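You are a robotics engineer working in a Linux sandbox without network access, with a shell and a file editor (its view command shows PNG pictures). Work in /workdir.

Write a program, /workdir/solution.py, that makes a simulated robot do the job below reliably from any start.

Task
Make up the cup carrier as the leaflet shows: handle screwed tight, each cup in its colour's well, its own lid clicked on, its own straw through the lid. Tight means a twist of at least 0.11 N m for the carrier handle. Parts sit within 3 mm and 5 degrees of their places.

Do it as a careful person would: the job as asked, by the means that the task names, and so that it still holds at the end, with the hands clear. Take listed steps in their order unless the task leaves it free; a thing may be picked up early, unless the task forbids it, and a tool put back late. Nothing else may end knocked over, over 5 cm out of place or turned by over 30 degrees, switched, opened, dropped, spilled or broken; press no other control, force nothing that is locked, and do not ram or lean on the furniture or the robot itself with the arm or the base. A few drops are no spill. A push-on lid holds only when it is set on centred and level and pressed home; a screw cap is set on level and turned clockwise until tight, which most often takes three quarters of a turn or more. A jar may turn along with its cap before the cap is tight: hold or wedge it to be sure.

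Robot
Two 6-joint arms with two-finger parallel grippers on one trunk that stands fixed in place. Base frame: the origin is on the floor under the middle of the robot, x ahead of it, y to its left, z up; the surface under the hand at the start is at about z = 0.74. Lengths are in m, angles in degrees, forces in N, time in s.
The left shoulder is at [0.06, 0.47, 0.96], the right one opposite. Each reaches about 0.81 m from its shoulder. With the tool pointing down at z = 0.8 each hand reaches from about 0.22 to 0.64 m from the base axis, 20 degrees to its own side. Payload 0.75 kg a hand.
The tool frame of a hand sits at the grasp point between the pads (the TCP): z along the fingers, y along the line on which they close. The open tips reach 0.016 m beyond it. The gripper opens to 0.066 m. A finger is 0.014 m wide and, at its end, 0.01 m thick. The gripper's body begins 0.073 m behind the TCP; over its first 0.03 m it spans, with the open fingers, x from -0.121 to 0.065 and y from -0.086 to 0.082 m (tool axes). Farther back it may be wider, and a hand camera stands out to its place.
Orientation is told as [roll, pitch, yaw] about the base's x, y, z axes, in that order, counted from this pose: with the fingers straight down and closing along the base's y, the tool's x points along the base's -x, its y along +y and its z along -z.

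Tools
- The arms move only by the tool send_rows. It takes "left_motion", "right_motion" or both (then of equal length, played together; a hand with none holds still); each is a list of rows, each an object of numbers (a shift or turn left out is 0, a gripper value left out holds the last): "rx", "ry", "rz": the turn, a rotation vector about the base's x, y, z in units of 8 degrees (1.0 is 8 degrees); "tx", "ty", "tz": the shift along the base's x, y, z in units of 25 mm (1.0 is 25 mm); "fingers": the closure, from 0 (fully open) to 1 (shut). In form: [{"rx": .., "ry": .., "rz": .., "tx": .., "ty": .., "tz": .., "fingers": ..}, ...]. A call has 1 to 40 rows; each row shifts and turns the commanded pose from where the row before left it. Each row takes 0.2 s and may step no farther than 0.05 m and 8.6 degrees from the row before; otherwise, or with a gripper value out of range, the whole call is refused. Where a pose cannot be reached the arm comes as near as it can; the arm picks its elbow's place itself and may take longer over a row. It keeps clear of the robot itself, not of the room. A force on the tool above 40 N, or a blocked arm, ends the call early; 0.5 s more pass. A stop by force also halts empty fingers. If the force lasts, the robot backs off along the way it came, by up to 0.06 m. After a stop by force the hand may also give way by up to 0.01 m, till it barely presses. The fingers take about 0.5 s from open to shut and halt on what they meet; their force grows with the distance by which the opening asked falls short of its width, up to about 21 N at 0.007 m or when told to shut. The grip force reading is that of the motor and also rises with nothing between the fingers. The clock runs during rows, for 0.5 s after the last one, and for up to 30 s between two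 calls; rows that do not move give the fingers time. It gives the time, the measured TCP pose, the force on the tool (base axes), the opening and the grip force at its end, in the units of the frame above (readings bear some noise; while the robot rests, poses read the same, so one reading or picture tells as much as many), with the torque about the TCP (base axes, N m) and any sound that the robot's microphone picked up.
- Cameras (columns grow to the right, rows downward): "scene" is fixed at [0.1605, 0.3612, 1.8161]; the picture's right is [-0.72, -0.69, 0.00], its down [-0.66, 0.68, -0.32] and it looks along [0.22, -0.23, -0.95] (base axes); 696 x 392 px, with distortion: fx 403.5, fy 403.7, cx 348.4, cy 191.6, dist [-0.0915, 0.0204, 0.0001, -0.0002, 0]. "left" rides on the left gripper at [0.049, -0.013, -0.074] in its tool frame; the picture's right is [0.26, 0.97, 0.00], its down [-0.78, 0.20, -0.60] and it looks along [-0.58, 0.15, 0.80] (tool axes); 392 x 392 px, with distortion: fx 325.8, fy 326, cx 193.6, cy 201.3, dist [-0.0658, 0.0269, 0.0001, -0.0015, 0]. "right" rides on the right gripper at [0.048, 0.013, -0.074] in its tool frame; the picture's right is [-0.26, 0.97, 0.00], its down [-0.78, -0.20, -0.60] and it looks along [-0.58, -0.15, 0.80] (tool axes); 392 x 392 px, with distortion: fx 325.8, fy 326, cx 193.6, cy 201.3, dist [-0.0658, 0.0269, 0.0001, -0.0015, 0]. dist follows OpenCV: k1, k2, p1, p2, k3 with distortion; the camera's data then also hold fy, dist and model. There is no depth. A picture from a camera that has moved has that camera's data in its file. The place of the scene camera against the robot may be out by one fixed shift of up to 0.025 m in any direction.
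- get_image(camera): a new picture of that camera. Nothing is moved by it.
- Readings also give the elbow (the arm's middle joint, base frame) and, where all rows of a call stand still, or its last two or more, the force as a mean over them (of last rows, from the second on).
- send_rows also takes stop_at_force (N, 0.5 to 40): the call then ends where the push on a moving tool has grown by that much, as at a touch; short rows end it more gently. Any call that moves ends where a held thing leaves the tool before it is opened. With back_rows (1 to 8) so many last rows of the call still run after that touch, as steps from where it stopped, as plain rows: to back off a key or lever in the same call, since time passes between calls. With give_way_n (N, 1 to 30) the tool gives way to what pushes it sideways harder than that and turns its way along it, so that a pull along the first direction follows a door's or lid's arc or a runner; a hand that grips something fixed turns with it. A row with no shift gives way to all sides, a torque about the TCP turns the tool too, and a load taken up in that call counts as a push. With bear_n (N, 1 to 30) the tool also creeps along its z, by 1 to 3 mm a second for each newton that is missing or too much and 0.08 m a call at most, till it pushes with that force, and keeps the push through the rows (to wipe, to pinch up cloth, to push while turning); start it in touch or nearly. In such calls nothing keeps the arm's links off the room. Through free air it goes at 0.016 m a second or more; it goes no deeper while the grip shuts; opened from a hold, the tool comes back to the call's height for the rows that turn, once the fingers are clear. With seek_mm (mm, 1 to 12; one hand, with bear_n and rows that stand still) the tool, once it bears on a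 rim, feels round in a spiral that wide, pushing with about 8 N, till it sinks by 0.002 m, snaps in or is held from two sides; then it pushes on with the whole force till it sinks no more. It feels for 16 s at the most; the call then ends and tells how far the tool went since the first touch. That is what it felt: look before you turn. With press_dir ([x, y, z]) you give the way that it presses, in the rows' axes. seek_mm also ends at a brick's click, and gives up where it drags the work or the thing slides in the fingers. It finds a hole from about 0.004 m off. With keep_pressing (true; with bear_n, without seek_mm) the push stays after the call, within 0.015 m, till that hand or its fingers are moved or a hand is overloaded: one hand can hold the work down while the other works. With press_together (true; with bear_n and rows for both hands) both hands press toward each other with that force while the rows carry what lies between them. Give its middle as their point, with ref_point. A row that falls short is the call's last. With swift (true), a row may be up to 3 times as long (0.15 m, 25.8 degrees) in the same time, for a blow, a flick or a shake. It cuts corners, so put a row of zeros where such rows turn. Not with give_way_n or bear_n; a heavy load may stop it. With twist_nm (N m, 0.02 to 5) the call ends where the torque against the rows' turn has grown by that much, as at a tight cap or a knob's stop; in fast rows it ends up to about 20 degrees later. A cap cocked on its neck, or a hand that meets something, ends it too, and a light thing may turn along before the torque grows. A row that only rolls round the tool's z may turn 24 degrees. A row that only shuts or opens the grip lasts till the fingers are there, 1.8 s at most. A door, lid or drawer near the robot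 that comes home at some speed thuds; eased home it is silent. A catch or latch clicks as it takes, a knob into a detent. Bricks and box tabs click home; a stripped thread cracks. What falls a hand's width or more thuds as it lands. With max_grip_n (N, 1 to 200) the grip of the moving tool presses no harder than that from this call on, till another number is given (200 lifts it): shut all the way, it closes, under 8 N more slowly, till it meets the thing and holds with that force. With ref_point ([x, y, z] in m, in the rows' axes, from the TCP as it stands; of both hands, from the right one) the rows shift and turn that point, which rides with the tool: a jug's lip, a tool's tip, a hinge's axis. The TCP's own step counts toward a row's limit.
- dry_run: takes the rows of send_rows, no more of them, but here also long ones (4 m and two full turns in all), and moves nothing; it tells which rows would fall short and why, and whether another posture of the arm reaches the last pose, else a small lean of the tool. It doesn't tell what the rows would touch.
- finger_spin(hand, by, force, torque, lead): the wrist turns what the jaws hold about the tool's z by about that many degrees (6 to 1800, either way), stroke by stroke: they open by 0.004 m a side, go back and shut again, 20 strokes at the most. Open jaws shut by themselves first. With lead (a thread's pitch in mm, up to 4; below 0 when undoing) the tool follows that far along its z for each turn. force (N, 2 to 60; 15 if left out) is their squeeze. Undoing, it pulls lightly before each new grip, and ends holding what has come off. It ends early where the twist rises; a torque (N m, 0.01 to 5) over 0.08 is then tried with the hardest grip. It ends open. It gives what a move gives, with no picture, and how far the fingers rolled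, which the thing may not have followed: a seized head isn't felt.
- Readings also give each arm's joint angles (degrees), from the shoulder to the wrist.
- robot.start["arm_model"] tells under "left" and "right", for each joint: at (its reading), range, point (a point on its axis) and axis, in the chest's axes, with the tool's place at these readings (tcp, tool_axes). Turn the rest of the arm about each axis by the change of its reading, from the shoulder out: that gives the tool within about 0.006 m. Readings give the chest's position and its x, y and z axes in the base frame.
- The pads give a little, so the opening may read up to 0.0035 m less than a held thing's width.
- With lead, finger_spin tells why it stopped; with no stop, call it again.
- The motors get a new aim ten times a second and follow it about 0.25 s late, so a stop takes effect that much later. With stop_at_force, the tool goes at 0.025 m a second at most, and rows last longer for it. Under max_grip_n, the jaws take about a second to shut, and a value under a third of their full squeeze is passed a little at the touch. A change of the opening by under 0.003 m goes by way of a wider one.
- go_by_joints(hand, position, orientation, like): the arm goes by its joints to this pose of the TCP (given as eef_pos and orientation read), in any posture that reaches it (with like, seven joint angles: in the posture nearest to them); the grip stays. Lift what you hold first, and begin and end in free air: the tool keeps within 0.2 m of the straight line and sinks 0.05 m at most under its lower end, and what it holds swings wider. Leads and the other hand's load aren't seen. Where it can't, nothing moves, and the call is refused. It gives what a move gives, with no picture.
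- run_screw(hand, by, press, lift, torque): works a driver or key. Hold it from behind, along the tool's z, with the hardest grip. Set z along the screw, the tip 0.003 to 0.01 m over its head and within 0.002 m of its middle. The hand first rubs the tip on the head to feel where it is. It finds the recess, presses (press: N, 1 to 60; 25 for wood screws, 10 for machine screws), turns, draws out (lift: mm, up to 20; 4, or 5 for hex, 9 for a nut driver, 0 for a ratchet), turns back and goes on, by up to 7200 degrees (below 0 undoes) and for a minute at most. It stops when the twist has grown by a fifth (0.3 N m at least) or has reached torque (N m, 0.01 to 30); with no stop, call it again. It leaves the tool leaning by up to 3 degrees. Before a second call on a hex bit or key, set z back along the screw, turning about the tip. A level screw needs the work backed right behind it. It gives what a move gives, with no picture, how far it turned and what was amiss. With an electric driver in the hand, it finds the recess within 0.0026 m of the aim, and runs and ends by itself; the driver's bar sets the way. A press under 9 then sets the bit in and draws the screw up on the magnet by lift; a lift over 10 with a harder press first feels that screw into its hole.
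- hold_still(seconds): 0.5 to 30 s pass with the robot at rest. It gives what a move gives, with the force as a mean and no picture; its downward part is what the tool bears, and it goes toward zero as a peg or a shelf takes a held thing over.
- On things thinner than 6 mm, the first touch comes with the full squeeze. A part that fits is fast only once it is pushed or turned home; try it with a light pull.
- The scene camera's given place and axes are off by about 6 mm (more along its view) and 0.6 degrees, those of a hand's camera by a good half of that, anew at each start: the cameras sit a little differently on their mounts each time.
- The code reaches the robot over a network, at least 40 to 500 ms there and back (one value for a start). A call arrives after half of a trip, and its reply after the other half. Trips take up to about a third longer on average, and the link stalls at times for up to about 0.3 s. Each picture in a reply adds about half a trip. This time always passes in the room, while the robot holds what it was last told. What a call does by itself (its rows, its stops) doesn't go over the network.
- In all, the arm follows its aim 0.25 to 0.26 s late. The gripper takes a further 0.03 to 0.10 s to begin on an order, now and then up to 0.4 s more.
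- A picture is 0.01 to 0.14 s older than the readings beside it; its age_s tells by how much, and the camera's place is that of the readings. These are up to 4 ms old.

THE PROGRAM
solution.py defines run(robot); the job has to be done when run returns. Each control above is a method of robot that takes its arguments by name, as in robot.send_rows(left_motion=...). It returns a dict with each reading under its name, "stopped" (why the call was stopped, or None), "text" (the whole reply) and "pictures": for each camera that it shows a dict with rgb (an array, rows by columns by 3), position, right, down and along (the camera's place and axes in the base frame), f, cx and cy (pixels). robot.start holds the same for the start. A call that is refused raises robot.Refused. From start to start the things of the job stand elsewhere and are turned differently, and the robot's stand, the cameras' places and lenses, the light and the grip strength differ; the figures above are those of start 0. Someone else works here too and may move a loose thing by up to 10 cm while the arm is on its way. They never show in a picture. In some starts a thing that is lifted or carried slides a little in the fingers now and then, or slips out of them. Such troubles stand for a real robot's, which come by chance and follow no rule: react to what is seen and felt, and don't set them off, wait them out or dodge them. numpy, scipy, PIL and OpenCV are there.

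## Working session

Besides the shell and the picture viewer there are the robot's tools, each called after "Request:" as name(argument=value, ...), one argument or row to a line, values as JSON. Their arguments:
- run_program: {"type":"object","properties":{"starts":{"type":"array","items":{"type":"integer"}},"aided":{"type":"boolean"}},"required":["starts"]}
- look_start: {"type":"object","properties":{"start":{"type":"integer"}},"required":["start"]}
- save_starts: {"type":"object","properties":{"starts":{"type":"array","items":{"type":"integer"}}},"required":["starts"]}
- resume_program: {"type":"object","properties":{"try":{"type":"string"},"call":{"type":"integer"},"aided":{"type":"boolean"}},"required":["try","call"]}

Start 0 reads:
time_s: 0.0
left_eef_pos: [0.3237, 0.142, 1.0116]
left_orientation: [0.7, 0.5, -0.1]
left_contact_force: [-0.1, -0.5, 0.0]
left_torque: [-0.03, 0.0, 0.02]
left_finger_gap: 0.0663
left_grasp_force: 0.1
left_joint angles: [51.2, 12.9, 0.0, 82.3, 0.0, 85.6, 51.1]
left_elbow: [0.1356, 0.3716, 1.2385]
right_eef_pos: [0.3391, -0.0967, 1.0404]
right_orientation: [-0.6, 0.5, 0.3]
right_contact_force: [0.3, 0.0, 0.3]
right_torque: [0.0, 0.01, 0.01]
right_finger_gap: 0.0661
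right_grasp_force: 0.1
right_joint angles: [53.2, 22.6, 0.0, 62.5, 0.1, 95.8, 52.8]
right_elbow: [0.1627, -0.3341, 1.2154]
chest position: [-0.0001, -0.0001, 0.96]
chest axes: [[1.0, 0.0004, 0.0], [-0.0004, 1.0, 0.0], [0.0, 0.0, 1.0]]
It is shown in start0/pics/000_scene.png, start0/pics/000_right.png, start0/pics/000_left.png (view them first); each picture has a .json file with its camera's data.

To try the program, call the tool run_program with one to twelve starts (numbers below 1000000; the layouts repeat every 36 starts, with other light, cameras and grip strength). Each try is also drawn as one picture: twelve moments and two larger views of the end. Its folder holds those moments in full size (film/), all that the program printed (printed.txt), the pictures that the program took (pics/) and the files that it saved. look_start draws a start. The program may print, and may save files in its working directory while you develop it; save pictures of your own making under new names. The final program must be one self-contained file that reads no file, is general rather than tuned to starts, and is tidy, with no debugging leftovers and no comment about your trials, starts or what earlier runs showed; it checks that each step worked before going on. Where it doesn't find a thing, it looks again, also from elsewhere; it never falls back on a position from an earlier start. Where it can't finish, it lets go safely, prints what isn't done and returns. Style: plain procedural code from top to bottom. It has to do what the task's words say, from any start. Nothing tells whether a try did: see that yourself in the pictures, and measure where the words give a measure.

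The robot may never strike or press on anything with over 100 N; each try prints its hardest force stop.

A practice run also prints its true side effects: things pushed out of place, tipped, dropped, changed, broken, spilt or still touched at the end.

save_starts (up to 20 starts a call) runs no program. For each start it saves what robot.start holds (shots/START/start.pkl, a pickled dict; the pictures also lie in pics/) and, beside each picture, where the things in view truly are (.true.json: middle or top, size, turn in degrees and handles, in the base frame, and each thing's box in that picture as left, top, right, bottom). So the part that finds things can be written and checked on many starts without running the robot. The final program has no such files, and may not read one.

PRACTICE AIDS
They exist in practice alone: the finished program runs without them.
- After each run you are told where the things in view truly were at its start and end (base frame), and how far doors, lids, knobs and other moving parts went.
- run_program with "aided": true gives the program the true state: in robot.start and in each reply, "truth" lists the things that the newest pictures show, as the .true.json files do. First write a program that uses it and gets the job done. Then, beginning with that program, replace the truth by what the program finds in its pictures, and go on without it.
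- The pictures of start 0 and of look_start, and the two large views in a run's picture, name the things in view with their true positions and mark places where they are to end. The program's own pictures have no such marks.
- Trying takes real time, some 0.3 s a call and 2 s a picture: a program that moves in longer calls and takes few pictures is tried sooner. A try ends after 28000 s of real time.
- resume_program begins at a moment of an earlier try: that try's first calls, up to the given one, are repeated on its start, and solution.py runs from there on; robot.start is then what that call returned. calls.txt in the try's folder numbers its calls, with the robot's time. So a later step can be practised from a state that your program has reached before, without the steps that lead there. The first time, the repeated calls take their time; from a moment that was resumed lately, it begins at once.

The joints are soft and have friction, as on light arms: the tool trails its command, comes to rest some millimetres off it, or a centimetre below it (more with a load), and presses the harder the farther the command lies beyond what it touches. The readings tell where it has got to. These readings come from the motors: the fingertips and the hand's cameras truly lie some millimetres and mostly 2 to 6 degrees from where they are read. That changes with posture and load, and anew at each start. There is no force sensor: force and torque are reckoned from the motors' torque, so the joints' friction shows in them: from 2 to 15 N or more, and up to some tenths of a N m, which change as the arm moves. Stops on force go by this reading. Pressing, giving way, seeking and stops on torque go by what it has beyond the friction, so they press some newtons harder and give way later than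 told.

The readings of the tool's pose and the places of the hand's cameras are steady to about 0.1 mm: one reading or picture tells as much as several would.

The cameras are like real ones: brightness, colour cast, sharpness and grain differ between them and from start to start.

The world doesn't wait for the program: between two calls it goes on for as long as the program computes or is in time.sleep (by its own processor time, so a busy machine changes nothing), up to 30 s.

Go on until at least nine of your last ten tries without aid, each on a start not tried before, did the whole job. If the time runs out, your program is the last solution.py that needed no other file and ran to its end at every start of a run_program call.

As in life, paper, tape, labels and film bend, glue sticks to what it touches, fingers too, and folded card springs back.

```bash
cd /workdir; ls -laR . | head -50; cat start0/pics/*.json; nproc; free -g; python3 -c "import sys, numpy, scipy, cv2, PIL; print(sys.version, numpy.__version__, scipy.__version__, cv2.__version__, PIL.__version__)"
```

```text
.:
total 16
drwxr-xr-x  4 agent agent 4096 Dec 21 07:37 .
drwxr-xr-x 22 root  root  4096 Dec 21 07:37 ..
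drwxr-xr-x  2 agent agent 4096 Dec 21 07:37 pics
drwxr-xr-x  3 agent agent 4096 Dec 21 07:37 start0

./pics:
total 8
drwxr-xr-x 2 agent agent 4096 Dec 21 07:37 .
drwxr-xr-x 4 agent agent 4096 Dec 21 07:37 ..

./start0:
total 12
drwxr-xr-x 3 agent agent 4096 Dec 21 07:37 .
drwxr-xr-x 4 agent agent 4096 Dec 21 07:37 ..
drwxr-xr-x 2 agent agent 4096 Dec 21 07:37 pics

./start0/pics:
total 764
drwxr-xr-x 2 agent agent   4096 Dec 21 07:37 .
drwxr-xr-x 3 agent agent   4096 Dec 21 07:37 ..
-rw-r--r-- 1 agent agent    275 Jan  1  1970 000_left.json
-rw-r--r-- 1 agent agent 206062 Jan  1  1970 000_left.png
-rw-r--r-- 1 agent agent    278 Jan  1  1970 000_right.json
-rw-r--r-- 1 agent agent 195662 Jan  1  1970 000_right.png
-rw-r--r-- 1 agent agent    277 Jan  1  1970 000_scene.json
-rw-r--r-- 1 agent agent 355980 Jan  1  1970 000_scene.png
{"position": [0.2753, 0.1289, 1.0865], "right": [-0.2537, 0.9672, 0.0145], "down": [0.7803, 0.1957, 0.594], "along": [0.5717, 0.162, -0.8044], "f": 325.8, "cx": 193.6, "cy": 201.3, "fy": 326.0, "dist": [-0.0658, 0.0269, 0.0001, -0.0015, 0], "model": "radial", "age_s": 0.029}{"position": [0.2916, -0.0834, 1.1154], "right": [0.2513, 0.9679, -0.012], "down": [0.781, -0.1954, 0.5932], "along": [0.5718, -0.1585, -0.8049], "f": 325.8, "cx": 193.6, "cy": 201.3, "fy": 326.0, "dist": [-0.0658, 0.0269, 0.0001, -0.0015, 0], "model": "radial", "age_s": 0.038}{"position": [0.1605, 0.3612, 1.8161], "right": [-0.7205, -0.6934, 0.0], "down": [-0.657, 0.6827, -0.3197], "along": [0.2217, -0.2304, -0.9475], "f": 403.5, "cx": 348.4, "cy": 191.6, "fy": 403.7, "dist": [-0.0915, 0.0204, 0.0001, -0.0002, 0], "model": "radial", "age_s": 0.097}2
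               total        used        free      shared  buff/cache   available
Mem:               3           0           3           0           0           3
Swap:              0           0           0
3.13.15 (main, Aug  5 2026, 12:25:43) [GCC 15.3.0] 2.3.5 1.16.1 4.12.0 12.3.0
```

View /workdir/start0/pics/000_scene.png

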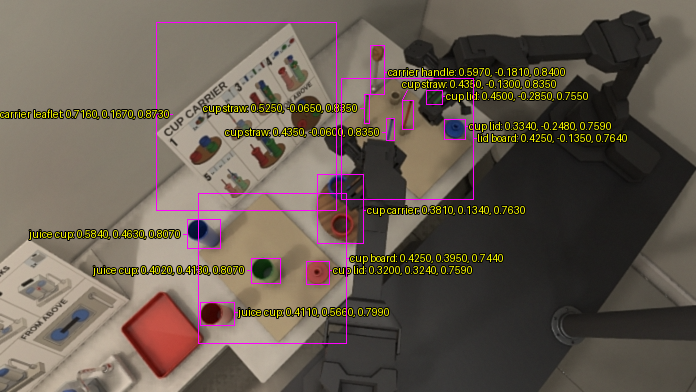

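View /workdir/start0/pics/000_left.png

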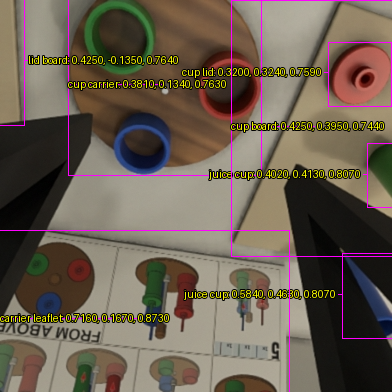

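View /workdir/start0/pics/000_right.png

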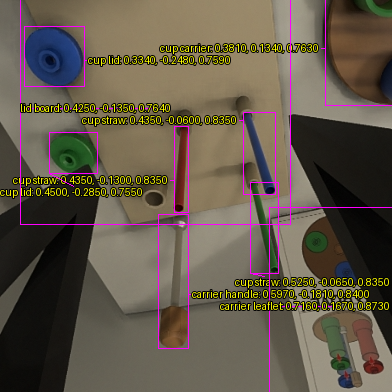

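Request:
save_starts(
  starts=[0,1,2,3,4,5,6,7,8,9,10,11,12,13,14,15,16,17,18,19],
)

```text
shots/0: start.pkl, pics/000_scene.true.json, pics/000_right.true.json, pics/000_left.true.json
shots/1: start.pkl, pics/000_scene.true.json, pics/000_right.true.json, pics/000_left.true.json
shots/2: start.pkl, pics/000_scene.true.json, pics/000_right.true.json, pics/000_left.true.json
shots/3: start.pkl, pics/000_scene.true.json, pics/000_right.true.json, pics/000_left.true.json
shots/4: start.pkl, pics/000_scene.true.json, pics/000_right.true.json, pics/000_left.true.json
shots/5: start.pkl, pics/000_scene.true.json, pics/000_right.true.json, pics/000_left.true.json
shots/6: start.pkl, pics/000_scene.true.json, pics/000_right.true.json, pics/000_left.true.json
shots/7: start.pkl, pics/000_scene.true.json, pics/000_right.true.json, pics/000_left.true.json
shots/8: start.pkl, pics/000_scene.true.json, pics/000_right.true.json, pics/000_left.true.json
shots/9: start.pkl, pics/000_scene.true.json, pics/000_right.true.json, pics/000_left.true.json
shots/10: start.pkl, pics/000_scene.true.json, pics/000_right.true.json, pics/000_left.true.json
shots/11: start.pkl, pics/000_scene.true.json, pics/000_right.true.json, pics/000_left.true.json
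shots/12: start.pkl, pics/000_scene.true.json, pics/000_right.true.json, pics/000_left.true.json
shots/13: start.pkl, pics/000_scene.true.json, pics/000_right.true.json, pics/000_left.true.json
shots/14: start.pkl, pics/000_scene.true.json, pics/000_right.true.json, pics/000_left.true.json
shots/15: start.pkl, pics/000_scene.true.json, pics/000_right.true.json, pics/000_left.true.json
shots/16: start.pkl, pics/000_scene.true.json, pics/000_right.true.json, pics/000_left.true.json
shots/17: start.pkl, pics/000_scene.true.json, pics/000_right.true.json, pics/000_left.true.json
shots/18: start.pkl, pics/000_scene.true.json, pics/000_right.true.json, pics/000_left.true.json
shots/19: start.pkl, pics/000_scene.true.json, pics/000_right.true.json, pics/000_left.true.json
```

Request:
look_start(
  start=1,
)

```text
time_s: 0.0
left_eef_pos: [0.3502, 0.0373, 0.9685]
left_orientation: [0.8, 0.5, -0.3]
left_contact_force: [0.1, 0.2, 0.0]
left_torque: [-0.01, 0.01, 0.01]
left_finger_gap: 0.0657
left_grasp_force: 0.1
left_joint angles: [56.2, 36.0, 0.0, 53.8, 0.0, 91.2, 55.8]
left_elbow: [0.1861, 0.2833, 1.1692]
right_eef_pos: [0.2574, -0.7745, 1.0806]
right_orientation: [0.9, 0.8, -0.2]
right_contact_force: [0.2, -1.0, 0.2]
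right_torque: [0.02, -0.01, -0.01]
right_finger_gap: 0.066
right_grasp_force: 0.0
right_joint angles: [-56.9, 1.6, 0.0, 84.2, -0.2, 95.4, -56.8]
right_elbow: [0.095, -0.5265, 1.2574]
chest position: [0.0, -0.0, 0.9601]
chest axes: [[1.0, 0.0, 0.0], [0.0, 1.0, 0.0], [0.0, 0.0, 1.0]]
pictures: runs/002_start1/pics/000_scene.png, runs/002_start1/pics/000_right.png, runs/002_start1/pics/000_left.png
```

```bash
cd /workdir; ls shots/0 shots/0/pics; python3 - <<'E'
import json,pickle
for c in ['scene','left','right']:
    print(c)
    d=json.load(open(f'shots/0/pics/000_{c}.true.json'))
    if isinstance(d,dict):
        for k,v in d.items():
            if isinstance(v,list):
                for t in v: print('  ',t)
            else: print(k,v)
    else:
        for t in d: print('  ',t)
s=pickle.load(open('shots/0/start.pkl','rb'))
for k,v in s.items():
    if k=='pictures':
        for c,p in v.items(): print(c,{a:(b if a!='rgb' else b.shape) for a,b in p.items()})
    else: print(k,':',v)
E
```

```text
shots/0:
pics
start.pkl

shots/0/pics:
000_left.json
000_left.png
000_left.true.json
000_right.json
000_right.png
000_right.true.json
000_scene.json
000_scene.png
000_scene.true.json
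scene
time_s 0.0
   {'name': 'cup carrier', 'centre': [0.381, 0.134, 0.763], 'size': [0.194, 0.194, 0.046], 'yaw': -100.0, 'tilt': 0, 'foot_top_z': [0.74, 0.786], 'box': [317, 174, 363, 243]}
   {'name': 'juice cup', 'centre': [0.411, 0.566, 0.799], 'size': [0.052, 0.052, 0.118], 'yaw': 2.0, 'tilt': 0, 'foot_top_z': [0.74, 0.858], 'box': [200, 302, 234, 325]}
   {'name': 'cup straw', 'centre': [0.435, -0.13, 0.835], 'size': [0.008, 0.008, 0.175], 'yaw': -90.0, 'tilt': 0, 'foot_top_z': [0.748, 0.923], 'box': [402, 100, 413, 129]}
   {'name': 'juice cup', 'centre': [0.402, 0.413, 0.807], 'size': [0.052, 0.052, 0.118], 'yaw': -179.0, 'tilt': 0, 'foot_top_z': [0.748, 0.866], 'box': [251, 258, 280, 283]}
   {'name': 'cup straw', 'centre': [0.525, -0.065, 0.835], 'size': [0.008, 0.008, 0.175], 'yaw': -90.0, 'tilt': 0, 'foot_top_z': [0.748, 0.923], 'box': [364, 94, 369, 123]}
   {'name': 'juice cup', 'centre': [0.584, 0.463, 0.807], 'size': [0.052, 0.052, 0.118], 'yaw': -105.0, 'tilt': 0, 'foot_top_z': [0.748, 0.866], 'box': [187, 219, 220, 248]}
   {'name': 'cup straw', 'centre': [0.435, -0.06, 0.835], 'size': [0.008, 0.008, 0.175], 'yaw': -90.0, 'tilt': 0, 'foot_top_z': [0.748, 0.923], 'box': [386, 118, 394, 140]}
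   {'name': 'carrier handle', 'centre': [0.597, -0.181, 0.84], 'size': [0.032, 0.032, 0.2], 'yaw': 1.0, 'tilt': 0, 'foot_top_z': [0.74, 0.94], 'box': [370, 45, 384, 94]}
   {'name': 'cup lid', 'centre': [0.32, 0.324, 0.759], 'size': [0.059, 0.059, 0.022], 'yaw': 33.0, 'tilt': 0, 'foot_top_z': [0.748, 0.77], 'box': [306, 261, 329, 284]}
   {'name': 'cup lid', 'centre': [0.45, -0.285, 0.755], 'size': [0.059, 0.059, 0.022], 'yaw': 115.0, 'tilt': 8, 'foot_top_z': [0.739, 0.771], 'box': [426, 90, 442, 104]}
   {'name': 'cup lid', 'centre': [0.334, -0.248, 0.759], 'size': [0.059, 0.059, 0.022], 'yaw': -80.0, 'tilt': 0, 'foot_top_z': [0.748, 0.77], 'box': [444, 119, 465, 139]}
   {'name': 'lid board', 'centre': [0.425, -0.135, 0.764], 'size': [0.24, 0.32, 0.048], 'yaw': -90.0, 'tilt': 0, 'foot_top_z': [0.74, 0.788], 'box': [341, 78, 473, 199]}
   {'name': 'cup board', 'centre': [0.425, 0.395, 0.744], 'size': [0.24, 0.32, 0.008], 'yaw': -90.0, 'tilt': 0, 'foot_top_z': [0.74, 0.748], 'box': [198, 193, 346, 343]}
   {'name': 'carrier leaflet', 'centre': [0.716, 0.167, 0.873], 'size': [0.42, 0.193, 0.265], 'yaw': -89.0, 'tilt': 0, 'foot_top_z': [0.74, 1.005], 'box': [156, 22, 336, 210]}
left
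time_s 0.0
   {'name': 'cup carrier', 'centre': [0.381, 0.134, 0.763], 'size': [0.194, 0.194, 0.046], 'yaw': -100.0, 'tilt': 0, 'foot_top_z': [0.74, 0.786], 'box': [68, -4, 261, 175]}
   {'name': 'juice cup', 'centre': [0.411, 0.566, 0.799], 'size': [0.052, 0.052, 0.118], 'yaw': 2.0, 'tilt': 0, 'foot_top_z': [0.74, 0.858]}
   {'name': 'cup straw', 'centre': [0.435, -0.13, 0.835], 'size': [0.008, 0.008, 0.175], 'yaw': -90.0, 'tilt': 0, 'foot_top_z': [0.748, 0.923]}
   {'name': 'juice cup', 'centre': [0.402, 0.413, 0.807], 'size': [0.052, 0.052, 0.118], 'yaw': -179.0, 'tilt': 0, 'foot_top_z': [0.748, 0.866], 'box': [367, 143, 399, 207]}
   {'name': 'cup straw', 'centre': [0.525, -0.065, 0.835], 'size': [0.008, 0.008, 0.175], 'yaw': -90.0, 'tilt': 0, 'foot_top_z': [0.748, 0.923]}
   {'name': 'juice cup', 'centre': [0.584, 0.463, 0.807], 'size': [0.052, 0.052, 0.118], 'yaw': -105.0, 'tilt': 0, 'foot_top_z': [0.748, 0.866], 'box': [342, 253, 398, 338]}
   {'name': 'cup straw', 'centre': [0.435, -0.06, 0.835], 'size': [0.008, 0.008, 0.175], 'yaw': -90.0, 'tilt': 0, 'foot_top_z': [0.748, 0.923]}
   {'name': 'carrier handle', 'centre': [0.597, -0.181, 0.84], 'size': [0.032, 0.032, 0.2], 'yaw': 1.0, 'tilt': 0, 'foot_top_z': [0.74, 0.94]}
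   {'name': 'cup lid', 'centre': [0.32, 0.324, 0.759], 'size': [0.059, 0.059, 0.022], 'yaw': 33.0, 'tilt': 0, 'foot_top_z': [0.748, 0.77], 'box': [328, 42, 391, 106]}
   {'name': 'cup lid', 'centre': [0.45, -0.285, 0.755], 'size': [0.059, 0.059, 0.022], 'yaw': 115.0, 'tilt': 8, 'foot_top_z': [0.739, 0.771]}
   {'name': 'cup lid', 'centre': [0.334, -0.248, 0.759], 'size': [0.059, 0.059, 0.022], 'yaw': -80.0, 'tilt': 0, 'foot_top_z': [0.748, 0.77]}
   {'name': 'lid board', 'centre': [0.425, -0.135, 0.764], 'size': [0.24, 0.32, 0.048], 'yaw': -90.0, 'tilt': 0, 'foot_top_z': [0.74, 0.788], 'box': [-12, -3, 24, 125]}
   {'name': 'cup board', 'centre': [0.425, 0.395, 0.744], 'size': [0.24, 0.32, 0.008], 'yaw': -90.0, 'tilt': 0, 'foot_top_z': [0.74, 0.748], 'box': [231, 0, 398, 256]}
   {'name': 'carrier leaflet', 'centre': [0.716, 0.167, 0.873], 'size': [0.42, 0.193, 0.265], 'yaw': -89.0, 'tilt': 0, 'foot_top_z': [0.74, 1.005], 'box': [-13, 230, 289, 406]}
right
time_s 0.0
   {'name': 'cup carrier', 'centre': [0.381, 0.134, 0.763], 'size': [0.194, 0.194, 0.046], 'yaw': -100.0, 'tilt': 0, 'foot_top_z': [0.74, 0.786], 'box': [325, -3, 398, 105]}
   {'name': 'juice cup', 'centre': [0.411, 0.566, 0.799], 'size': [0.052, 0.052, 0.118], 'yaw': 2.0, 'tilt': 0, 'foot_top_z': [0.74, 0.858]}
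   {'name': 'cup straw', 'centre': [0.435, -0.13, 0.835], 'size': [0.008, 0.008, 0.175], 'yaw': -90.0, 'tilt': 0, 'foot_top_z': [0.748, 0.923], 'box': [174, 126, 188, 212]}
   {'name': 'juice cup', 'centre': [0.402, 0.413, 0.807], 'size': [0.052, 0.052, 0.118], 'yaw': -179.0, 'tilt': 0, 'foot_top_z': [0.748, 0.866]}
   {'name': 'cup straw', 'centre': [0.525, -0.065, 0.835], 'size': [0.008, 0.008, 0.175], 'yaw': -90.0, 'tilt': 0, 'foot_top_z': [0.748, 0.923], 'box': [250, 182, 278, 273]}
   {'name': 'juice cup', 'centre': [0.584, 0.463, 0.807], 'size': [0.052, 0.052, 0.118], 'yaw': -105.0, 'tilt': 0, 'foot_top_z': [0.748, 0.866]}
   {'name': 'cup straw', 'centre': [0.435, -0.06, 0.835], 'size': [0.008, 0.008, 0.175], 'yaw': -90.0, 'tilt': 0, 'foot_top_z': [0.748, 0.923], 'box': [243, 112, 275, 194]}
   {'name': 'carrier handle', 'centre': [0.597, -0.181, 0.84], 'size': [0.032, 0.032, 0.2], 'yaw': 1.0, 'tilt': 0, 'foot_top_z': [0.74, 0.94], 'box': [158, 214, 188, 348]}
   {'name': 'cup lid', 'centre': [0.32, 0.324, 0.759], 'size': [0.059, 0.059, 0.022], 'yaw': 33.0, 'tilt': 0, 'foot_top_z': [0.748, 0.77]}
   {'name': 'cup lid', 'centre': [0.45, -0.285, 0.755], 'size': [0.059, 0.059, 0.022], 'yaw': 115.0, 'tilt': 8, 'foot_top_z': [0.739, 0.771], 'box': [49, 132, 97, 173]}
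   {'name': 'cup lid', 'centre': [0.334, -0.248, 0.759], 'size': [0.059, 0.059, 0.022], 'yaw': -80.0, 'tilt': 0, 'foot_top_z': [0.748, 0.77], 'box': [24, 26, 84, 86]}
   {'name': 'lid board', 'centre': [0.425, -0.135, 0.764], 'size': [0.24, 0.32, 0.048], 'yaw': -90.0, 'tilt': 0, 'foot_top_z': [0.74, 0.788], 'box': [20, -4, 290, 224]}
   {'name': 'cup board', 'centre': [0.425, 0.395, 0.744], 'size': [0.24, 0.32, 0.008], 'yaw': -90.0, 'tilt': 0, 'foot_top_z': [0.74, 0.748]}
   {'name': 'carrier leaflet', 'centre': [0.716, 0.167, 0.873], 'size': [0.42, 0.193, 0.265], 'yaw': -89.0, 'tilt': 0, 'foot_top_z': [0.74, 1.005], 'box': [269, 207, 399, 406]}
stopped : None
text : time_s: 0.0
left_eef_pos: [0.3237, 0.142, 1.0116]
left_orientation: [0.7, 0.5, -0.1]
left_contact_force: [-0.1, -0.5, 0.0]
left_torque: [-0.03, 0.0, 0.02]
left_finger_gap: 0.0663
left_grasp_force: 0.1
left_joint angles: [51.2, 12.9, 0.0, 82.3, 0.0, 85.6, 51.1]
left_elbow: [0.1356, 0.3716, 1.2385]
right_eef_pos: [0.3391, -0.0967, 1.0404]
right_orientation: [-0.6, 0.5, 0.3]
right_contact_force: [0.3, 0.0, 0.3]
right_torque: [0.0, 0.01, 0.01]
right_finger_gap: 0.0661
right_grasp_force: 0.1
right_joint angles: [53.2, 22.6, 0.0, 62.5, 0.1, 95.8, 52.8]
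right_elbow: [0.1627, -0.3341, 1.2154]
chest position: [-0.0001, -0.0001, 0.96]
chest axes: [[1.0, 0.0004, 0.0], [-0.0004, 1.0, 0.0], [0.0, 0.0, 1.0]]
time_s : 0.0
left_eef_pos : [0.3237, 0.142, 1.0116]
left_orientation : [0.7, 0.5, -0.1]
left_contact_force : [-0.1, -0.5, 0.0]
left_torque : [-0.03, 0.0, 0.02]
left_finger_gap : 0.0663
left_grasp_force : 0.1
left_joint angles : [51.2, 12.9, 0.0, 82.3, 0.0, 85.6, 51.1]
left_elbow : [0.1356, 0.3716, 1.2385]
right_eef_pos : [0.3391, -0.0967, 1.0404]
right_orientation : [-0.6, 0.5, 0.3]
right_contact_force : [0.3, 0.0, 0.3]
right_torque : [0.0, 0.01, 0.01]
right_finger_gap : 0.0661
right_grasp_force : 0.1
right_joint angles : [53.2, 22.6, 0.0, 62.5, 0.1, 95.8, 52.8]
right_elbow : [0.1627, -0.3341, 1.2154]
chest position : [-0.0001, -0.0001, 0.96]
chest axes : [[1.0, 0.0004, 0.0], [-0.0004, 1.0, 0.0], [0.0, 0.0, 1.0]]
scene {'position': array([0.1605, 0.3612, 1.8161]), 'right': array([-0.7205, -0.6934,  0.    ]), 'down': array([-0.657 ,  0.6827, -0.3197]), 'along': array([ 0.2217, -0.2304, -0.9475]), 'f': 403.5, 'cx': 348.4, 'cy': 191.6, 'fy': 403.7, 'dist': array([-0.0915,  0.0204,  0.0001, -0.0002,  0.    ]), 'model': 'radial', 'age_s': 0.097, 'rgb': (392, 696, 3)}
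right {'position': array([ 0.2916, -0.0834,  1.1154]), 'right': array([ 0.2513,  0.9679, -0.012 ]), 'down': array([ 0.781 , -0.1954,  0.5932]), 'along': array([ 0.5718, -0.1585, -0.8049]), 'f': 325.8, 'cx': 193.6, 'cy': 201.3, 'fy': 326.0, 'dist': array([-0.0658,  0.0269,  0.0001, -0.0015,  0.    ]), 'model': 'radial', 'age_s': 0.038, 'rgb': (392, 392, 3)}
left {'position': array([0.2753, 0.1289, 1.0865]), 'right': array([-0.2537,  0.9672,  0.0145]), 'down': array([0.7803, 0.1957, 0.594 ]), 'along': array([ 0.5717,  0.162 , -0.8044]), 'f': 325.8, 'cx': 193.6, 'cy': 201.3, 'fy': 326.0, 'dist': array([-0.0658,  0.0269,  0.0001, -0.0015,  0.    ]), 'model': 'radial', 'age_s': 0.029, 'rgb': (392, 392, 3)}
arm_model : {'left': {'at': [51.22, 12.94, 0.0, 82.35, -0.04, 85.64, 51.06], 'range': [[-175.0, 175.0], [-104.0, 70.0], [0.0, 0.0], [2.0, 178.0], [-175.0, 175.0], [-105.0, 126.0], [-175.0, 175.0]], 'point': [[0.06, 0.47, -0.048], [0.06, 0.47, 0.0], [0.06, 0.47, 0.0], [0.1384, 0.3724, 0.279], [0.2632, 0.2171, 0.2606], [0.3255, 0.1395, 0.2514], [0.3245, 0.1409, 0.1466]], 'axis': [[0.0, 0.0, -1.0], [0.7796, 0.6263, 0.0], [0.0, 0.0, 0.0], [0.7796, 0.6263, 0.0], [-0.6236, 0.7763, 0.0922], [0.7796, 0.6262, 0.0007], [0.0096, -0.0131, 0.9999]], 'slides': [False, False, False, False, False, False, False], 'tcp': [0.3237, 0.1421, 0.0517], 'tool_axes': [[-1.0, 0.002, 0.0088], [0.0021, 0.9999, 0.0131], [-0.0088, 0.0131, -0.9999]]}, 'right': {'at': [53.17, 22.58, 0.0, 62.46, 0.1, 95.81, 52.83], 'range': [[-175.0, 175.0], [-104.0, 70.0], [0.0, 0.0], [2.0, 178.0], [-175.0, 175.0], [-105.0, 126.0], [-175.0, 175.0]], 'point': [[0.06, -0.47, -0.0481], [0.06, -0.47, 0.0], [0.06, -0.47, 0.0], [0.162, -0.3338, 0.2541], [0.2814, -0.1743, 0.2714], [0.3412, -0.0946, 0.2801], [0.3401, -0.0957, 0.1754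]], 'axis': [[0.0, 0.0, 1.0], [-0.8004, 0.5994, 0.0], [0.0, 0.0, 0.0], [-0.8004, 0.5994, 0.0], [0.5972, 0.7974, 0.0865], [-0.8005, 0.5993, 0.0017], [-0.0102, -0.0108, -0.9999]], 'slides': [False, False, False, False, False, False, False], 'tcp': [0.3392, -0.0967, 0.0804], 'tool_axes': [[-0.9999, -0.0054, 0.0095], [-0.0055, 0.9999, -0.0108], [-0.0095, -0.0108, -0.9999]]}}
```

View /workdir/runs/002_start1/pics/000_scene.png

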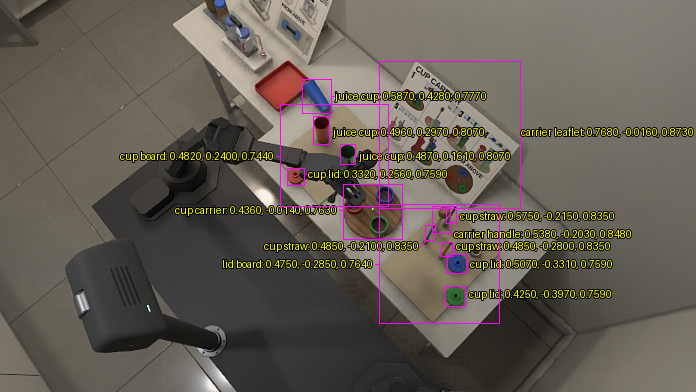

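Request:
save_starts(
  starts=[20,21,22,23,24,25,26,27,28,29,30,31,32,33,34,35,36,37,38,39],
)

```text
shots/20: start.pkl, pics/000_scene.true.json, pics/000_right.true.json, pics/000_left.true.json
shots/21: start.pkl, pics/000_scene.true.json, pics/000_right.true.json, pics/000_left.true.json
shots/22: start.pkl, pics/000_scene.true.json, pics/000_right.true.json, pics/000_left.true.json
shots/23: start.pkl, pics/000_scene.true.json, pics/000_right.true.json, pics/000_left.true.json
shots/24: start.pkl, pics/000_scene.true.json, pics/000_right.true.json, pics/000_left.true.json
shots/25: start.pkl, pics/000_scene.true.json, pics/000_right.true.json, pics/000_left.true.json
shots/26: start.pkl, pics/000_scene.true.json, pics/000_right.true.json, pics/000_left.true.json
shots/27: start.pkl, pics/000_scene.true.json, pics/000_right.true.json, pics/000_left.true.json
shots/28: start.pkl, pics/000_scene.true.json, pics/000_right.true.json, pics/000_left.true.json
shots/29: start.pkl, pics/000_scene.true.json, pics/000_right.true.json, pics/000_left.true.json
shots/30: start.pkl, pics/000_scene.true.json, pics/000_right.true.json, pics/000_left.true.json
shots/31: start.pkl, pics/000_scene.true.json, pics/000_right.true.json, pics/000_left.true.json
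shots/32: start.pkl, pics/000_scene.true.json, pics/000_right.true.json, pics/000_left.true.json
shots/33: start.pkl, pics/000_scene.true.json, pics/000_right.true.json, pics/000_left.true.json
shots/34: start.pkl, pics/000_scene.true.json, pics/000_right.true.json, pics/000_left.true.json
shots/35: start.pkl, pics/000_scene.true.json, pics/000_right.true.json, pics/000_left.true.json
shots/36: start.pkl, pics/000_scene.true.json, pics/000_right.true.json, pics/000_left.true.json
shots/37: start.pkl, pics/000_scene.true.json, pics/000_right.true.json, pics/000_left.true.json
shots/38: start.pkl, pics/000_scene.true.json, pics/000_right.true.json, pics/000_left.true.json
shots/39: start.pkl, pics/000_scene.true.json, pics/000_right.true.json, pics/000_left.true.json
```

```bash
cd /workdir; python3 - <<'E'
import json,pickle
for s in range(40):
    try: d=json.load(open(f'shots/{s}/pics/000_scene.true.json'))
    except Exception as e: print(s,e); continue
    st=pickle.load(open(f'shots/{s}/start.pkl','rb'))
    L=[v for v in d.values() if isinstance(v,list)][0]
    print('== start',s,'L',st['left_eef_pos'],'R',st['right_eef_pos'],'cam',st['pictures']['scene']['position'], st['pictures']['scene']['f'])
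    for nm in ['cup carrier','carrier handle','juice cup','cup lid','cup straw','lid board','cup board','carrier leaflet']:
        print('   ',nm,[(t['centre'],t['tilt']) +((t['yaw'],) if 'board' in nm or 'carrier' in nm or t['tilt']>45 else ()) for t in L if t['name']==nm])
    o=[t for t in L if t['name'] not in ['cup carrier','carrier handle','juice cup','cup lid','cup straw','lid board','cup board','carrier leaflet']]
    if o: print(o)
    if s>=15: break
E
```

```text
== start 0 L [0.3237, 0.142, 1.0116] R [0.3391, -0.0967, 1.0404] cam [0.1605 0.3612 1.8161] 403.5
    cup carrier [([0.381, 0.134, 0.763], 0, -100.0)]
    carrier handle [([0.597, -0.181, 0.84], 0, 1.0)]
    juice cup [([0.411, 0.566, 0.799], 0), ([0.402, 0.413, 0.807], 0), ([0.584, 0.463, 0.807], 0)]
    cup lid [([0.32, 0.324, 0.759], 0), ([0.45, -0.285, 0.755], 8), ([0.334, -0.248, 0.759], 0)]
    cup straw [([0.435, -0.13, 0.835], 0), ([0.525, -0.065, 0.835], 0), ([0.435, -0.06, 0.835], 0)]
    lid board [([0.425, -0.135, 0.764], 0, -90.0)]
    cup board [([0.425, 0.395, 0.744], 0, -90.0)]
    carrier leaflet [([0.716, 0.167, 0.873], 0, -89.0)]
== start 1 L [0.3502, 0.0373, 0.9685] R [0.2574, -0.7745, 1.0806] cam [ 0.009  -0.3503  2.3066] 492.5
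    cup carrier [([0.436, -0.014, 0.763], 0, -86.0)]
    carrier handle [([0.538, -0.203, 0.848], 0, -21.0)]
    juice cup [([0.496, 0.297, 0.807], 0), ([0.487, 0.161, 0.807], 0), ([0.587, 0.428, 0.777], 73, -174.0)]
    cup lid [([0.332, 0.256, 0.759], 0), ([0.425, -0.397, 0.759], 0), ([0.507, -0.331, 0.759], 0)]
    cup straw [([0.485, -0.28, 0.835], 0), ([0.575, -0.215, 0.835], 0), ([0.485, -0.21, 0.835], 0)]
    lid board [([0.475, -0.285, 0.764], 0, -90.0)]
    cup board [([0.482, 0.24, 0.744], 0, -92.0)]
    carrier leaflet [([0.768, -0.016, 0.873], 0, -89.0)]
== start 2 L [0.3415, 0.0882, 0.9904] R [0.2981, -0.7441, 1.0504] cam [-0.2523  0.8783  2.2892] 492.5
    cup carrier [([0.468, 0.041, 0.763], 0, -98.0)]
    carrier handle [([0.582, -0.383, 0.84], 0, -26.0)]
    juice cup [([0.676, 0.476, 0.799], 0), ([0.552, 0.362, 0.807], 0), ([0.773, 0.365, 0.763], 88, 100.0)]
    cup lid [([0.526, 0.272, 0.759], 0), ([0.471, -0.183, 0.759], 0), ([0.362, -0.174, 0.759], 16)]
    cup straw [([0.535, -0.23, 0.835], 0), ([0.625, -0.165, 0.835], 0)]
    lid board [([0.525, -0.235, 0.764], 0, -90.0)]
    cup board [([0.53, 0.316, 0.744], 0, -87.0)]
    carrier leaflet []
== start 3 L [0.314, 0.1627, 1.0999] R [0.3454, -0.0687, 1.0141] cam [0.1279 0.8279 1.42  ] 431.4
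    cup carrier [([0.363, 0.138, 0.763], 0, 81.0)]
    carrier handle [([0.523, 0.171, 0.84], 0, 88.0)]
    juice cup [([0.53, 0.338, 0.807], 0), ([0.499, 0.463, 0.807], 0), ([0.407, 0.466, 0.807], 0)]
    cup lid [([0.284, 0.474, 0.759], 0), ([0.417, -0.227, 0.759], 0), ([0.307, -0.057, 0.759], 0)]
    cup straw [([0.431, -0.129, 0.835], 0), ([0.521, -0.065, 0.835], 0), ([0.431, -0.059, 0.835], 0)]
    lid board [([0.421, -0.134, 0.764], 0, -91.0)]
    cup board [([0.43, 0.392, 0.744], 0, -89.0)]
    carrier leaflet [([0.708, 0.133, 0.873], 0, -90.0)]
== start 4 L [0.3197, 0.1502, 1.0459] R [0.3217, -0.1466, 1.0637] cam [-0.0129  0.2715  2.1047] 492.5
    cup carrier [([0.414, 0.11, 0.763], 0, -89.0)]
    carrier handle [([0.566, -0.057, 0.848], 0, -83.0)]
    juice cup [([0.525, 0.302, 0.807], 0), ([0.632, 0.378, 0.799], 0), ([0.38, 0.33, 0.807], 0)]
    cup lid [([0.347, 0.474, 0.759], 0), ([0.375, -0.123, 0.759], 0), ([0.407, -0.263, 0.757], 13)]
    cup straw [([0.435, -0.13, 0.835], 0), ([0.525, -0.065, 0.835], 0), ([0.435, -0.06, 0.835], 0)]
    lid board [([0.425, -0.135, 0.764], 0, -90.0)]
    cup board [([0.425, 0.395, 0.744], 0, -90.0)]
    carrier leaflet [([0.707, 0.109, 0.873], 0, -92.0)]
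== start 5 L [0.3253, 0.1374, 1.0021] R [0.3314, -0.1213, 1.043] cam [0.109  0.2631 1.8054] 492.5
    cup carrier [([0.486, 0.134, 0.763], 0, 116.0)]
    carrier handle [([0.541, -0.093, 0.848], 0, -93.0)]
    juice cup [([0.605, 0.588, 0.778], 71, 1.0), ([0.43, 0.419, 0.807], 0), ([0.428, 0.337, 0.807], 0)]
    cup lid [([0.539, 0.41, 0.759], 0), ([0.328, -0.28, 0.755], 9), ([0.425, -0.11, 0.759], 0)]
    cup straw [([0.485, -0.13, 0.835], 0), ([0.575, -0.065, 0.835], 0), ([0.485, -0.06, 0.835], 0)]
    lid board [([0.475, -0.135, 0.764], 0, -90.0)]
    cup board [([0.45, 0.403, 0.744], 0, -89.0)]
    carrier leaflet []
== start 6 L [0.3436, 0.0776, 0.9955] R [0.3471, -0.2322, 1.0815] cam [0.2607 0.6311 1.5016] 379.5
    cup carrier [([0.491, -0.009, 0.763], 0, -99.0)]
    carrier handle [([0.535, -0.463, 0.84], 0, -176.0)]
    juice cup [([0.587, 0.306, 0.807], 0), ([0.536, 0.204, 0.807], 0), ([0.476, 0.359, 0.807], 0)]
    cup lid [([0.335, 0.275, 0.759], 0), ([0.312, -0.201, 0.759], 16), ([0.629, -0.281, 0.759], 0)]
    cup straw [([0.485, -0.28, 0.835], 0), ([0.575, -0.215, 0.835], 0), ([0.485, -0.21, 0.835], 0)]
    lid board [([0.475, -0.285, 0.764], 0, -90.0)]
    cup board [([0.482, 0.245, 0.744], 0, -90.0)]
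    carrier leaflet []
== start 7 L [0.3397, 0.0942, 0.9698] R [0.2684, -0.1067, 1.0782] cam [0.1615 0.2802 1.7752] 367.8
    cup carrier [([0.374, 0.08, 0.763], 0, -104.0)]
    carrier handle [([0.478, -0.349, 0.84], 0, -87.0)]
    juice cup [([0.56, 0.346, 0.799], 0), ([0.436, 0.476, 0.807], 0), ([0.337, 0.473, 0.807], 0)]
    cup lid [([0.35, 0.323, 0.759], 0), ([0.385, -0.245, 0.759], 0), ([0.284, -0.212, 0.759], 0)]
    cup straw [([0.384, -0.179, 0.835], 0), ([0.475, -0.115, 0.835], 0), ([0.385, -0.109, 0.835], 0)]
    lid board [([0.374, -0.184, 0.764], 0, -91.0)]
    cup board [([0.362, 0.378, 0.744], 0, -96.0)]
    carrier leaflet [([0.662, 0.078, 0.873], 0, -93.0)]
== start 8 L [0.3359, 0.1073, 1.0075] R [0.3554, -0.219, 1.056] cam [-0.0234  0.257   2.1224] 492.5
    cup carrier [([0.429, 0.066, 0.763], 0, -86.0)]
    carrier handle [([0.587, -0.19, 0.848], 0, 82.0)]
    juice cup [([0.425, 0.264, 0.807], 0), ([0.542, 0.531, 0.777], 72, -167.0), ([0.578, 0.34, 0.807], 0)]
    cup lid [([0.402, 0.386, 0.759], 0), ([0.407, -0.309, 0.758], 15), ([0.317, -0.3, 0.756], 10)]
    cup straw [([0.485, -0.18, 0.835], 0), ([0.575, -0.115, 0.835], 0), ([0.485, -0.11, 0.835], 0)]
    lid board [([0.475, -0.185, 0.764], 0, -90.0)]
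    cup board [([0.476, 0.343, 0.744], 0, -89.0)]
    carrier leaflet []
== start 9 L [0.3743, 0.6487, 1.0007] R [0.3787, -0.3312, 0.9957] cam [0.1914 0.4293 1.8147] 361.2
    cup carrier [([0.46, -0.02, 0.763], 0, -90.0)]
    carrier handle [([0.63, -0.123, 0.84], 0, -89.0)]
    juice cup [([0.46, 0.426, 0.763], 88, -159.0), ([0.552, 0.16, 0.807], 0), ([0.533, 0.288, 0.807], 0)]
    cup lid [([0.399, 0.291, 0.759], 0), ([0.42, -0.21, 0.759], 0), ([0.327, -0.304, 0.759], 0)]
    cup straw [([0.485, -0.28, 0.835], 0), ([0.575, -0.215, 0.835], 0), ([0.485, -0.21, 0.835], 0)]
    lid board [([0.475, -0.285, 0.764], 0, -90.0)]
    cup board []
    carrier leaflet []
[{'name': 'fresh cartridge', 'centre': [0.54, 0.768, 0.825], 'size': [0.044, 0.044, 0.109], 'yaw': -90.0, 'tilt': 0, 'foot_top_z': [0.77, 0.879]}, {'name': 'filter hood', 'centre': [0.54, 0.805, 0.839], 'size': [0.135, 0.06, 0.139], 'yaw': -90.0, 'tilt': 0, 'foot_top_z': [0.77, 0.909]}, {'name': 'fresh cartridge', 'centre': [0.54, 0.842, 0.825], 'size': [0.044, 0.044, 0.109], 'yaw': -90.0, 'tilt': 0, 'foot_top_z': [0.77, 0.879]}, {'name': 'scrap tray', 'centre': [0.535, 0.561, 0.755], 'size': [0.14, 0.17, 0.03], 'yaw': -90.0, 'tilt': 0, 'foot_top_z': [0.74, 0.77], 'box': [173, 299, 252, 375]}]
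== start 10 L [0.3341, 0.1125, 1.0459] R [0.2464, -0.6581, 1.0148] cam [-0.0121 -0.0098  2.2948] 492.5
    cup carrier [([0.529, 0.082, 0.763], 0, -101.0)]
    carrier handle [([0.499, -0.273, 0.848], 0, 131.0)]
    juice cup [([0.582, 0.35, 0.807], 0), ([0.472, 0.282, 0.807], 0), ([0.572, 0.529, 0.777], 73, -54.0)]
    cup lid [([0.402, 0.388, 0.759], 0), ([0.36, -0.171, 0.758], 15), ([0.402, -0.293, 0.759], 0)]
    cup straw [([0.535, -0.18, 0.835], 0), ([0.622, -0.112, 0.835], 0), ([0.532, -0.11, 0.835], 0)]
    lid board []
    cup board [([0.506, 0.342, 0.744], 0, -88.0)]
    carrier leaflet []
== start 11 L [0.4258, 0.3376, 1.049] R [0.3518, -0.0176, 0.968] cam [0.0661 0.3655 2.1385] 492.5
    cup carrier [([0.48, 0.237, 0.763], 0, -83.0)]
    carrier handle [([0.546, 0.039, 0.848], 0, 85.0)]
    juice cup [([0.631, 0.537, 0.807], 0), ([0.496, 0.548, 0.807], 0), ([0.524, 0.641, 0.799], 0)]
    cup lid [([0.318, 0.49, 0.759], 0), ([0.353, -0.055, 0.759], 0), ([0.417, -0.163, 0.756], 11)]
    cup straw [([0.49, -0.025, 0.835], 0), ([0.581, 0.039, 0.835], 0), ([0.491, 0.045, 0.835], 0)]
    lid board [([0.479, -0.029, 0.764], 0, -91.0)]
    cup board [([0.473, 0.501, 0.744], 0, -92.0)]
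    carrier leaflet [([0.766, 0.204, 0.873], 0, -91.0)]
== start 12 L [0.3934, 0.2707, 0.992] R [0.3453, -0.0718, 1.0259] cam [0.0155 0.8091 1.4009] 492.5
    cup carrier [([0.429, 0.232, 0.763], 0, -84.0)]
    carrier handle [([0.441, 0.079, 0.848], 0, -98.0)]
    juice cup [([0.758, 0.491, 0.799], 0), ([0.536, 0.428, 0.807], 0), ([0.577, 0.578, 0.807], 0)]
    cup lid [([0.362, 0.406, 0.759], 0), ([0.561, -0.165, 0.756], 11), ([0.378, -0.175, 0.755], 8)]
    cup straw [([0.49, -0.025, 0.835], 0), ([0.581, 0.039, 0.835], 0), ([0.491, 0.045, 0.835], 0)]
    lid board [([0.48, -0.03, 0.764], 0, -91.0)]
    cup board [([0.486, 0.485, 0.744], 0, -89.0)]
    carrier leaflet [([0.761, 0.215, 0.873], 0, -90.0)]
== start 13 L [0.3335, 0.1156, 1.0422] R [0.3601, -0.2104, 1.0409] cam [0.1616 0.7557 1.5223] 343.7
    cup carrier [([0.435, 0.086, 0.763], 0, -94.0)]
    carrier handle [([0.577, -0.291, 0.848], 0, -171.0)]
    juice cup [([0.522, 0.276, 0.807], 0), ([0.431, 0.523, 0.763], 88, -154.0), ([0.768, 0.337, 0.799], 0)]
    cup lid [([0.338, 0.332, 0.759], 0), ([0.548, -0.209, 0.759], 0), ([0.414, -0.226, 0.759], 0)]
    cup straw [([0.491, -0.177, 0.835], 0), ([0.582, -0.113, 0.835], 0), ([0.492, -0.107, 0.835], 0)]
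    lid board [([0.481, -0.182, 0.764], 0, -91.0)]
    cup board [([0.482, 0.344, 0.744], 0, -88.0)]
    carrier leaflet []
== start 14 L [0.3581, 0.6747, 0.9951] R [0.3769, -0.2585, 1.0153] cam [0.1942 0.3362 1.8614] 436.6
    cup carrier [([0.588, 0.027, 0.763], 0, 172.0)]
    carrier handle [([0.561, -0.34, 0.848], 0, 120.0)]
    juice cup [([0.655, 0.483, 0.778], 72, -173.0), ([0.558, 0.19, 0.807], 0), ([0.644, 0.229, 0.807], 0)]
    cup lid [([0.42, 0.264, 0.759], 0), ([0.388, -0.16, 0.759], 0), ([0.469, -0.336, 0.759], 0)]
    cup straw [([0.539, -0.229, 0.835], 0), ([0.625, -0.158, 0.835], 0), ([0.535, -0.159, 0.835], 0)]
    lid board [([0.53, -0.235, 0.764], 0, -86.0)]
    cup board []
    carrier leaflet []
[{'name': 'fresh cartridge', 'centre': [0.59, 0.818, 0.825], 'size': [0.044, 0.044, 0.109], 'yaw': -90.0, 'tilt': 0, 'foot_top_z': [0.77, 0.879], 'box': [49, 336, 89, 358]}, {'name': 'filter hood', 'centre': [0.59, 0.855, 0.839], 'size': [0.135, 0.06, 0.139], 'yaw': -90.0, 'tilt': 0, 'foot_top_z': [0.77, 0.909], 'box': [8, 326, 98, 391]}, {'name': 'scrap tray', 'centre': [0.585, 0.61, 0.755], 'size': [0.14, 0.17, 0.03], 'yaw': -90.0, 'tilt': 0, 'foot_top_z': [0.74, 0.77], 'box': [118, 254, 201, 342]}, {'name': 'fresh cartridge', 'centre': [0.59, 0.892, 0.825], 'size': [0.044, 0.044, 0.109], 'yaw': -90.0, 'tilt': 0, 'foot_top_z': [0.77, 0.879], 'box': [20, 356, 64, 380]}]
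== start 15 L [0.3516, 0.2258, 1.0049] R [0.3354, -0.1085, 1.0246] cam [0.0879 0.9966 1.4084] 476.6
    cup carrier [([0.444, 0.172, 0.763], 0, -96.0)]
    carrier handle [([0.396, -0.036, 0.848], 0, 7.0)]
    juice cup [([0.491, 0.388, 0.807], 0), ([0.462, 0.633, 0.778], 72, -172.0), ([0.711, 0.491, 0.799], 0)]
    cup lid [([0.314, 0.418, 0.759], 0), ([0.561, -0.213, 0.756], 10), ([0.292, -0.208, 0.757], 11)]
    cup straw [([0.434, -0.069, 0.835], 0), ([0.523, -0.003, 0.835], 0), ([0.433, 0.001, 0.835], 0)]
    lid board [([0.425, -0.075, 0.764], 0, -89.0)]
    cup board [([0.408, 0.456, 0.744], 0, -87.0)]
    carrier leaflet [([0.712, 0.196, 0.873], 0, -88.0)]
```

```bash
cd /workdir; mkdir -p v; python3 - <<'E'
import json,pickle,cv2,numpy as np
for g in range(6):
    ims=[]
    for s in range(g*6,g*6+6):
        st=pickle.load(open(f'shots/{s}/start.pkl','rb'))
        im=st['pictures']['scene']['rgb'][:,:,::-1].copy()
        cv2.putText(im,str(s),(5,25),0,0.9,(0,255,255),2)
        ims.append(im)
    M=np.vstack([np.hstack(ims[i:i+2]) for i in (0,2,4)])
    cv2.imwrite(f'v/scenes{g}.png',M)
E
```

```text
(no output)
```

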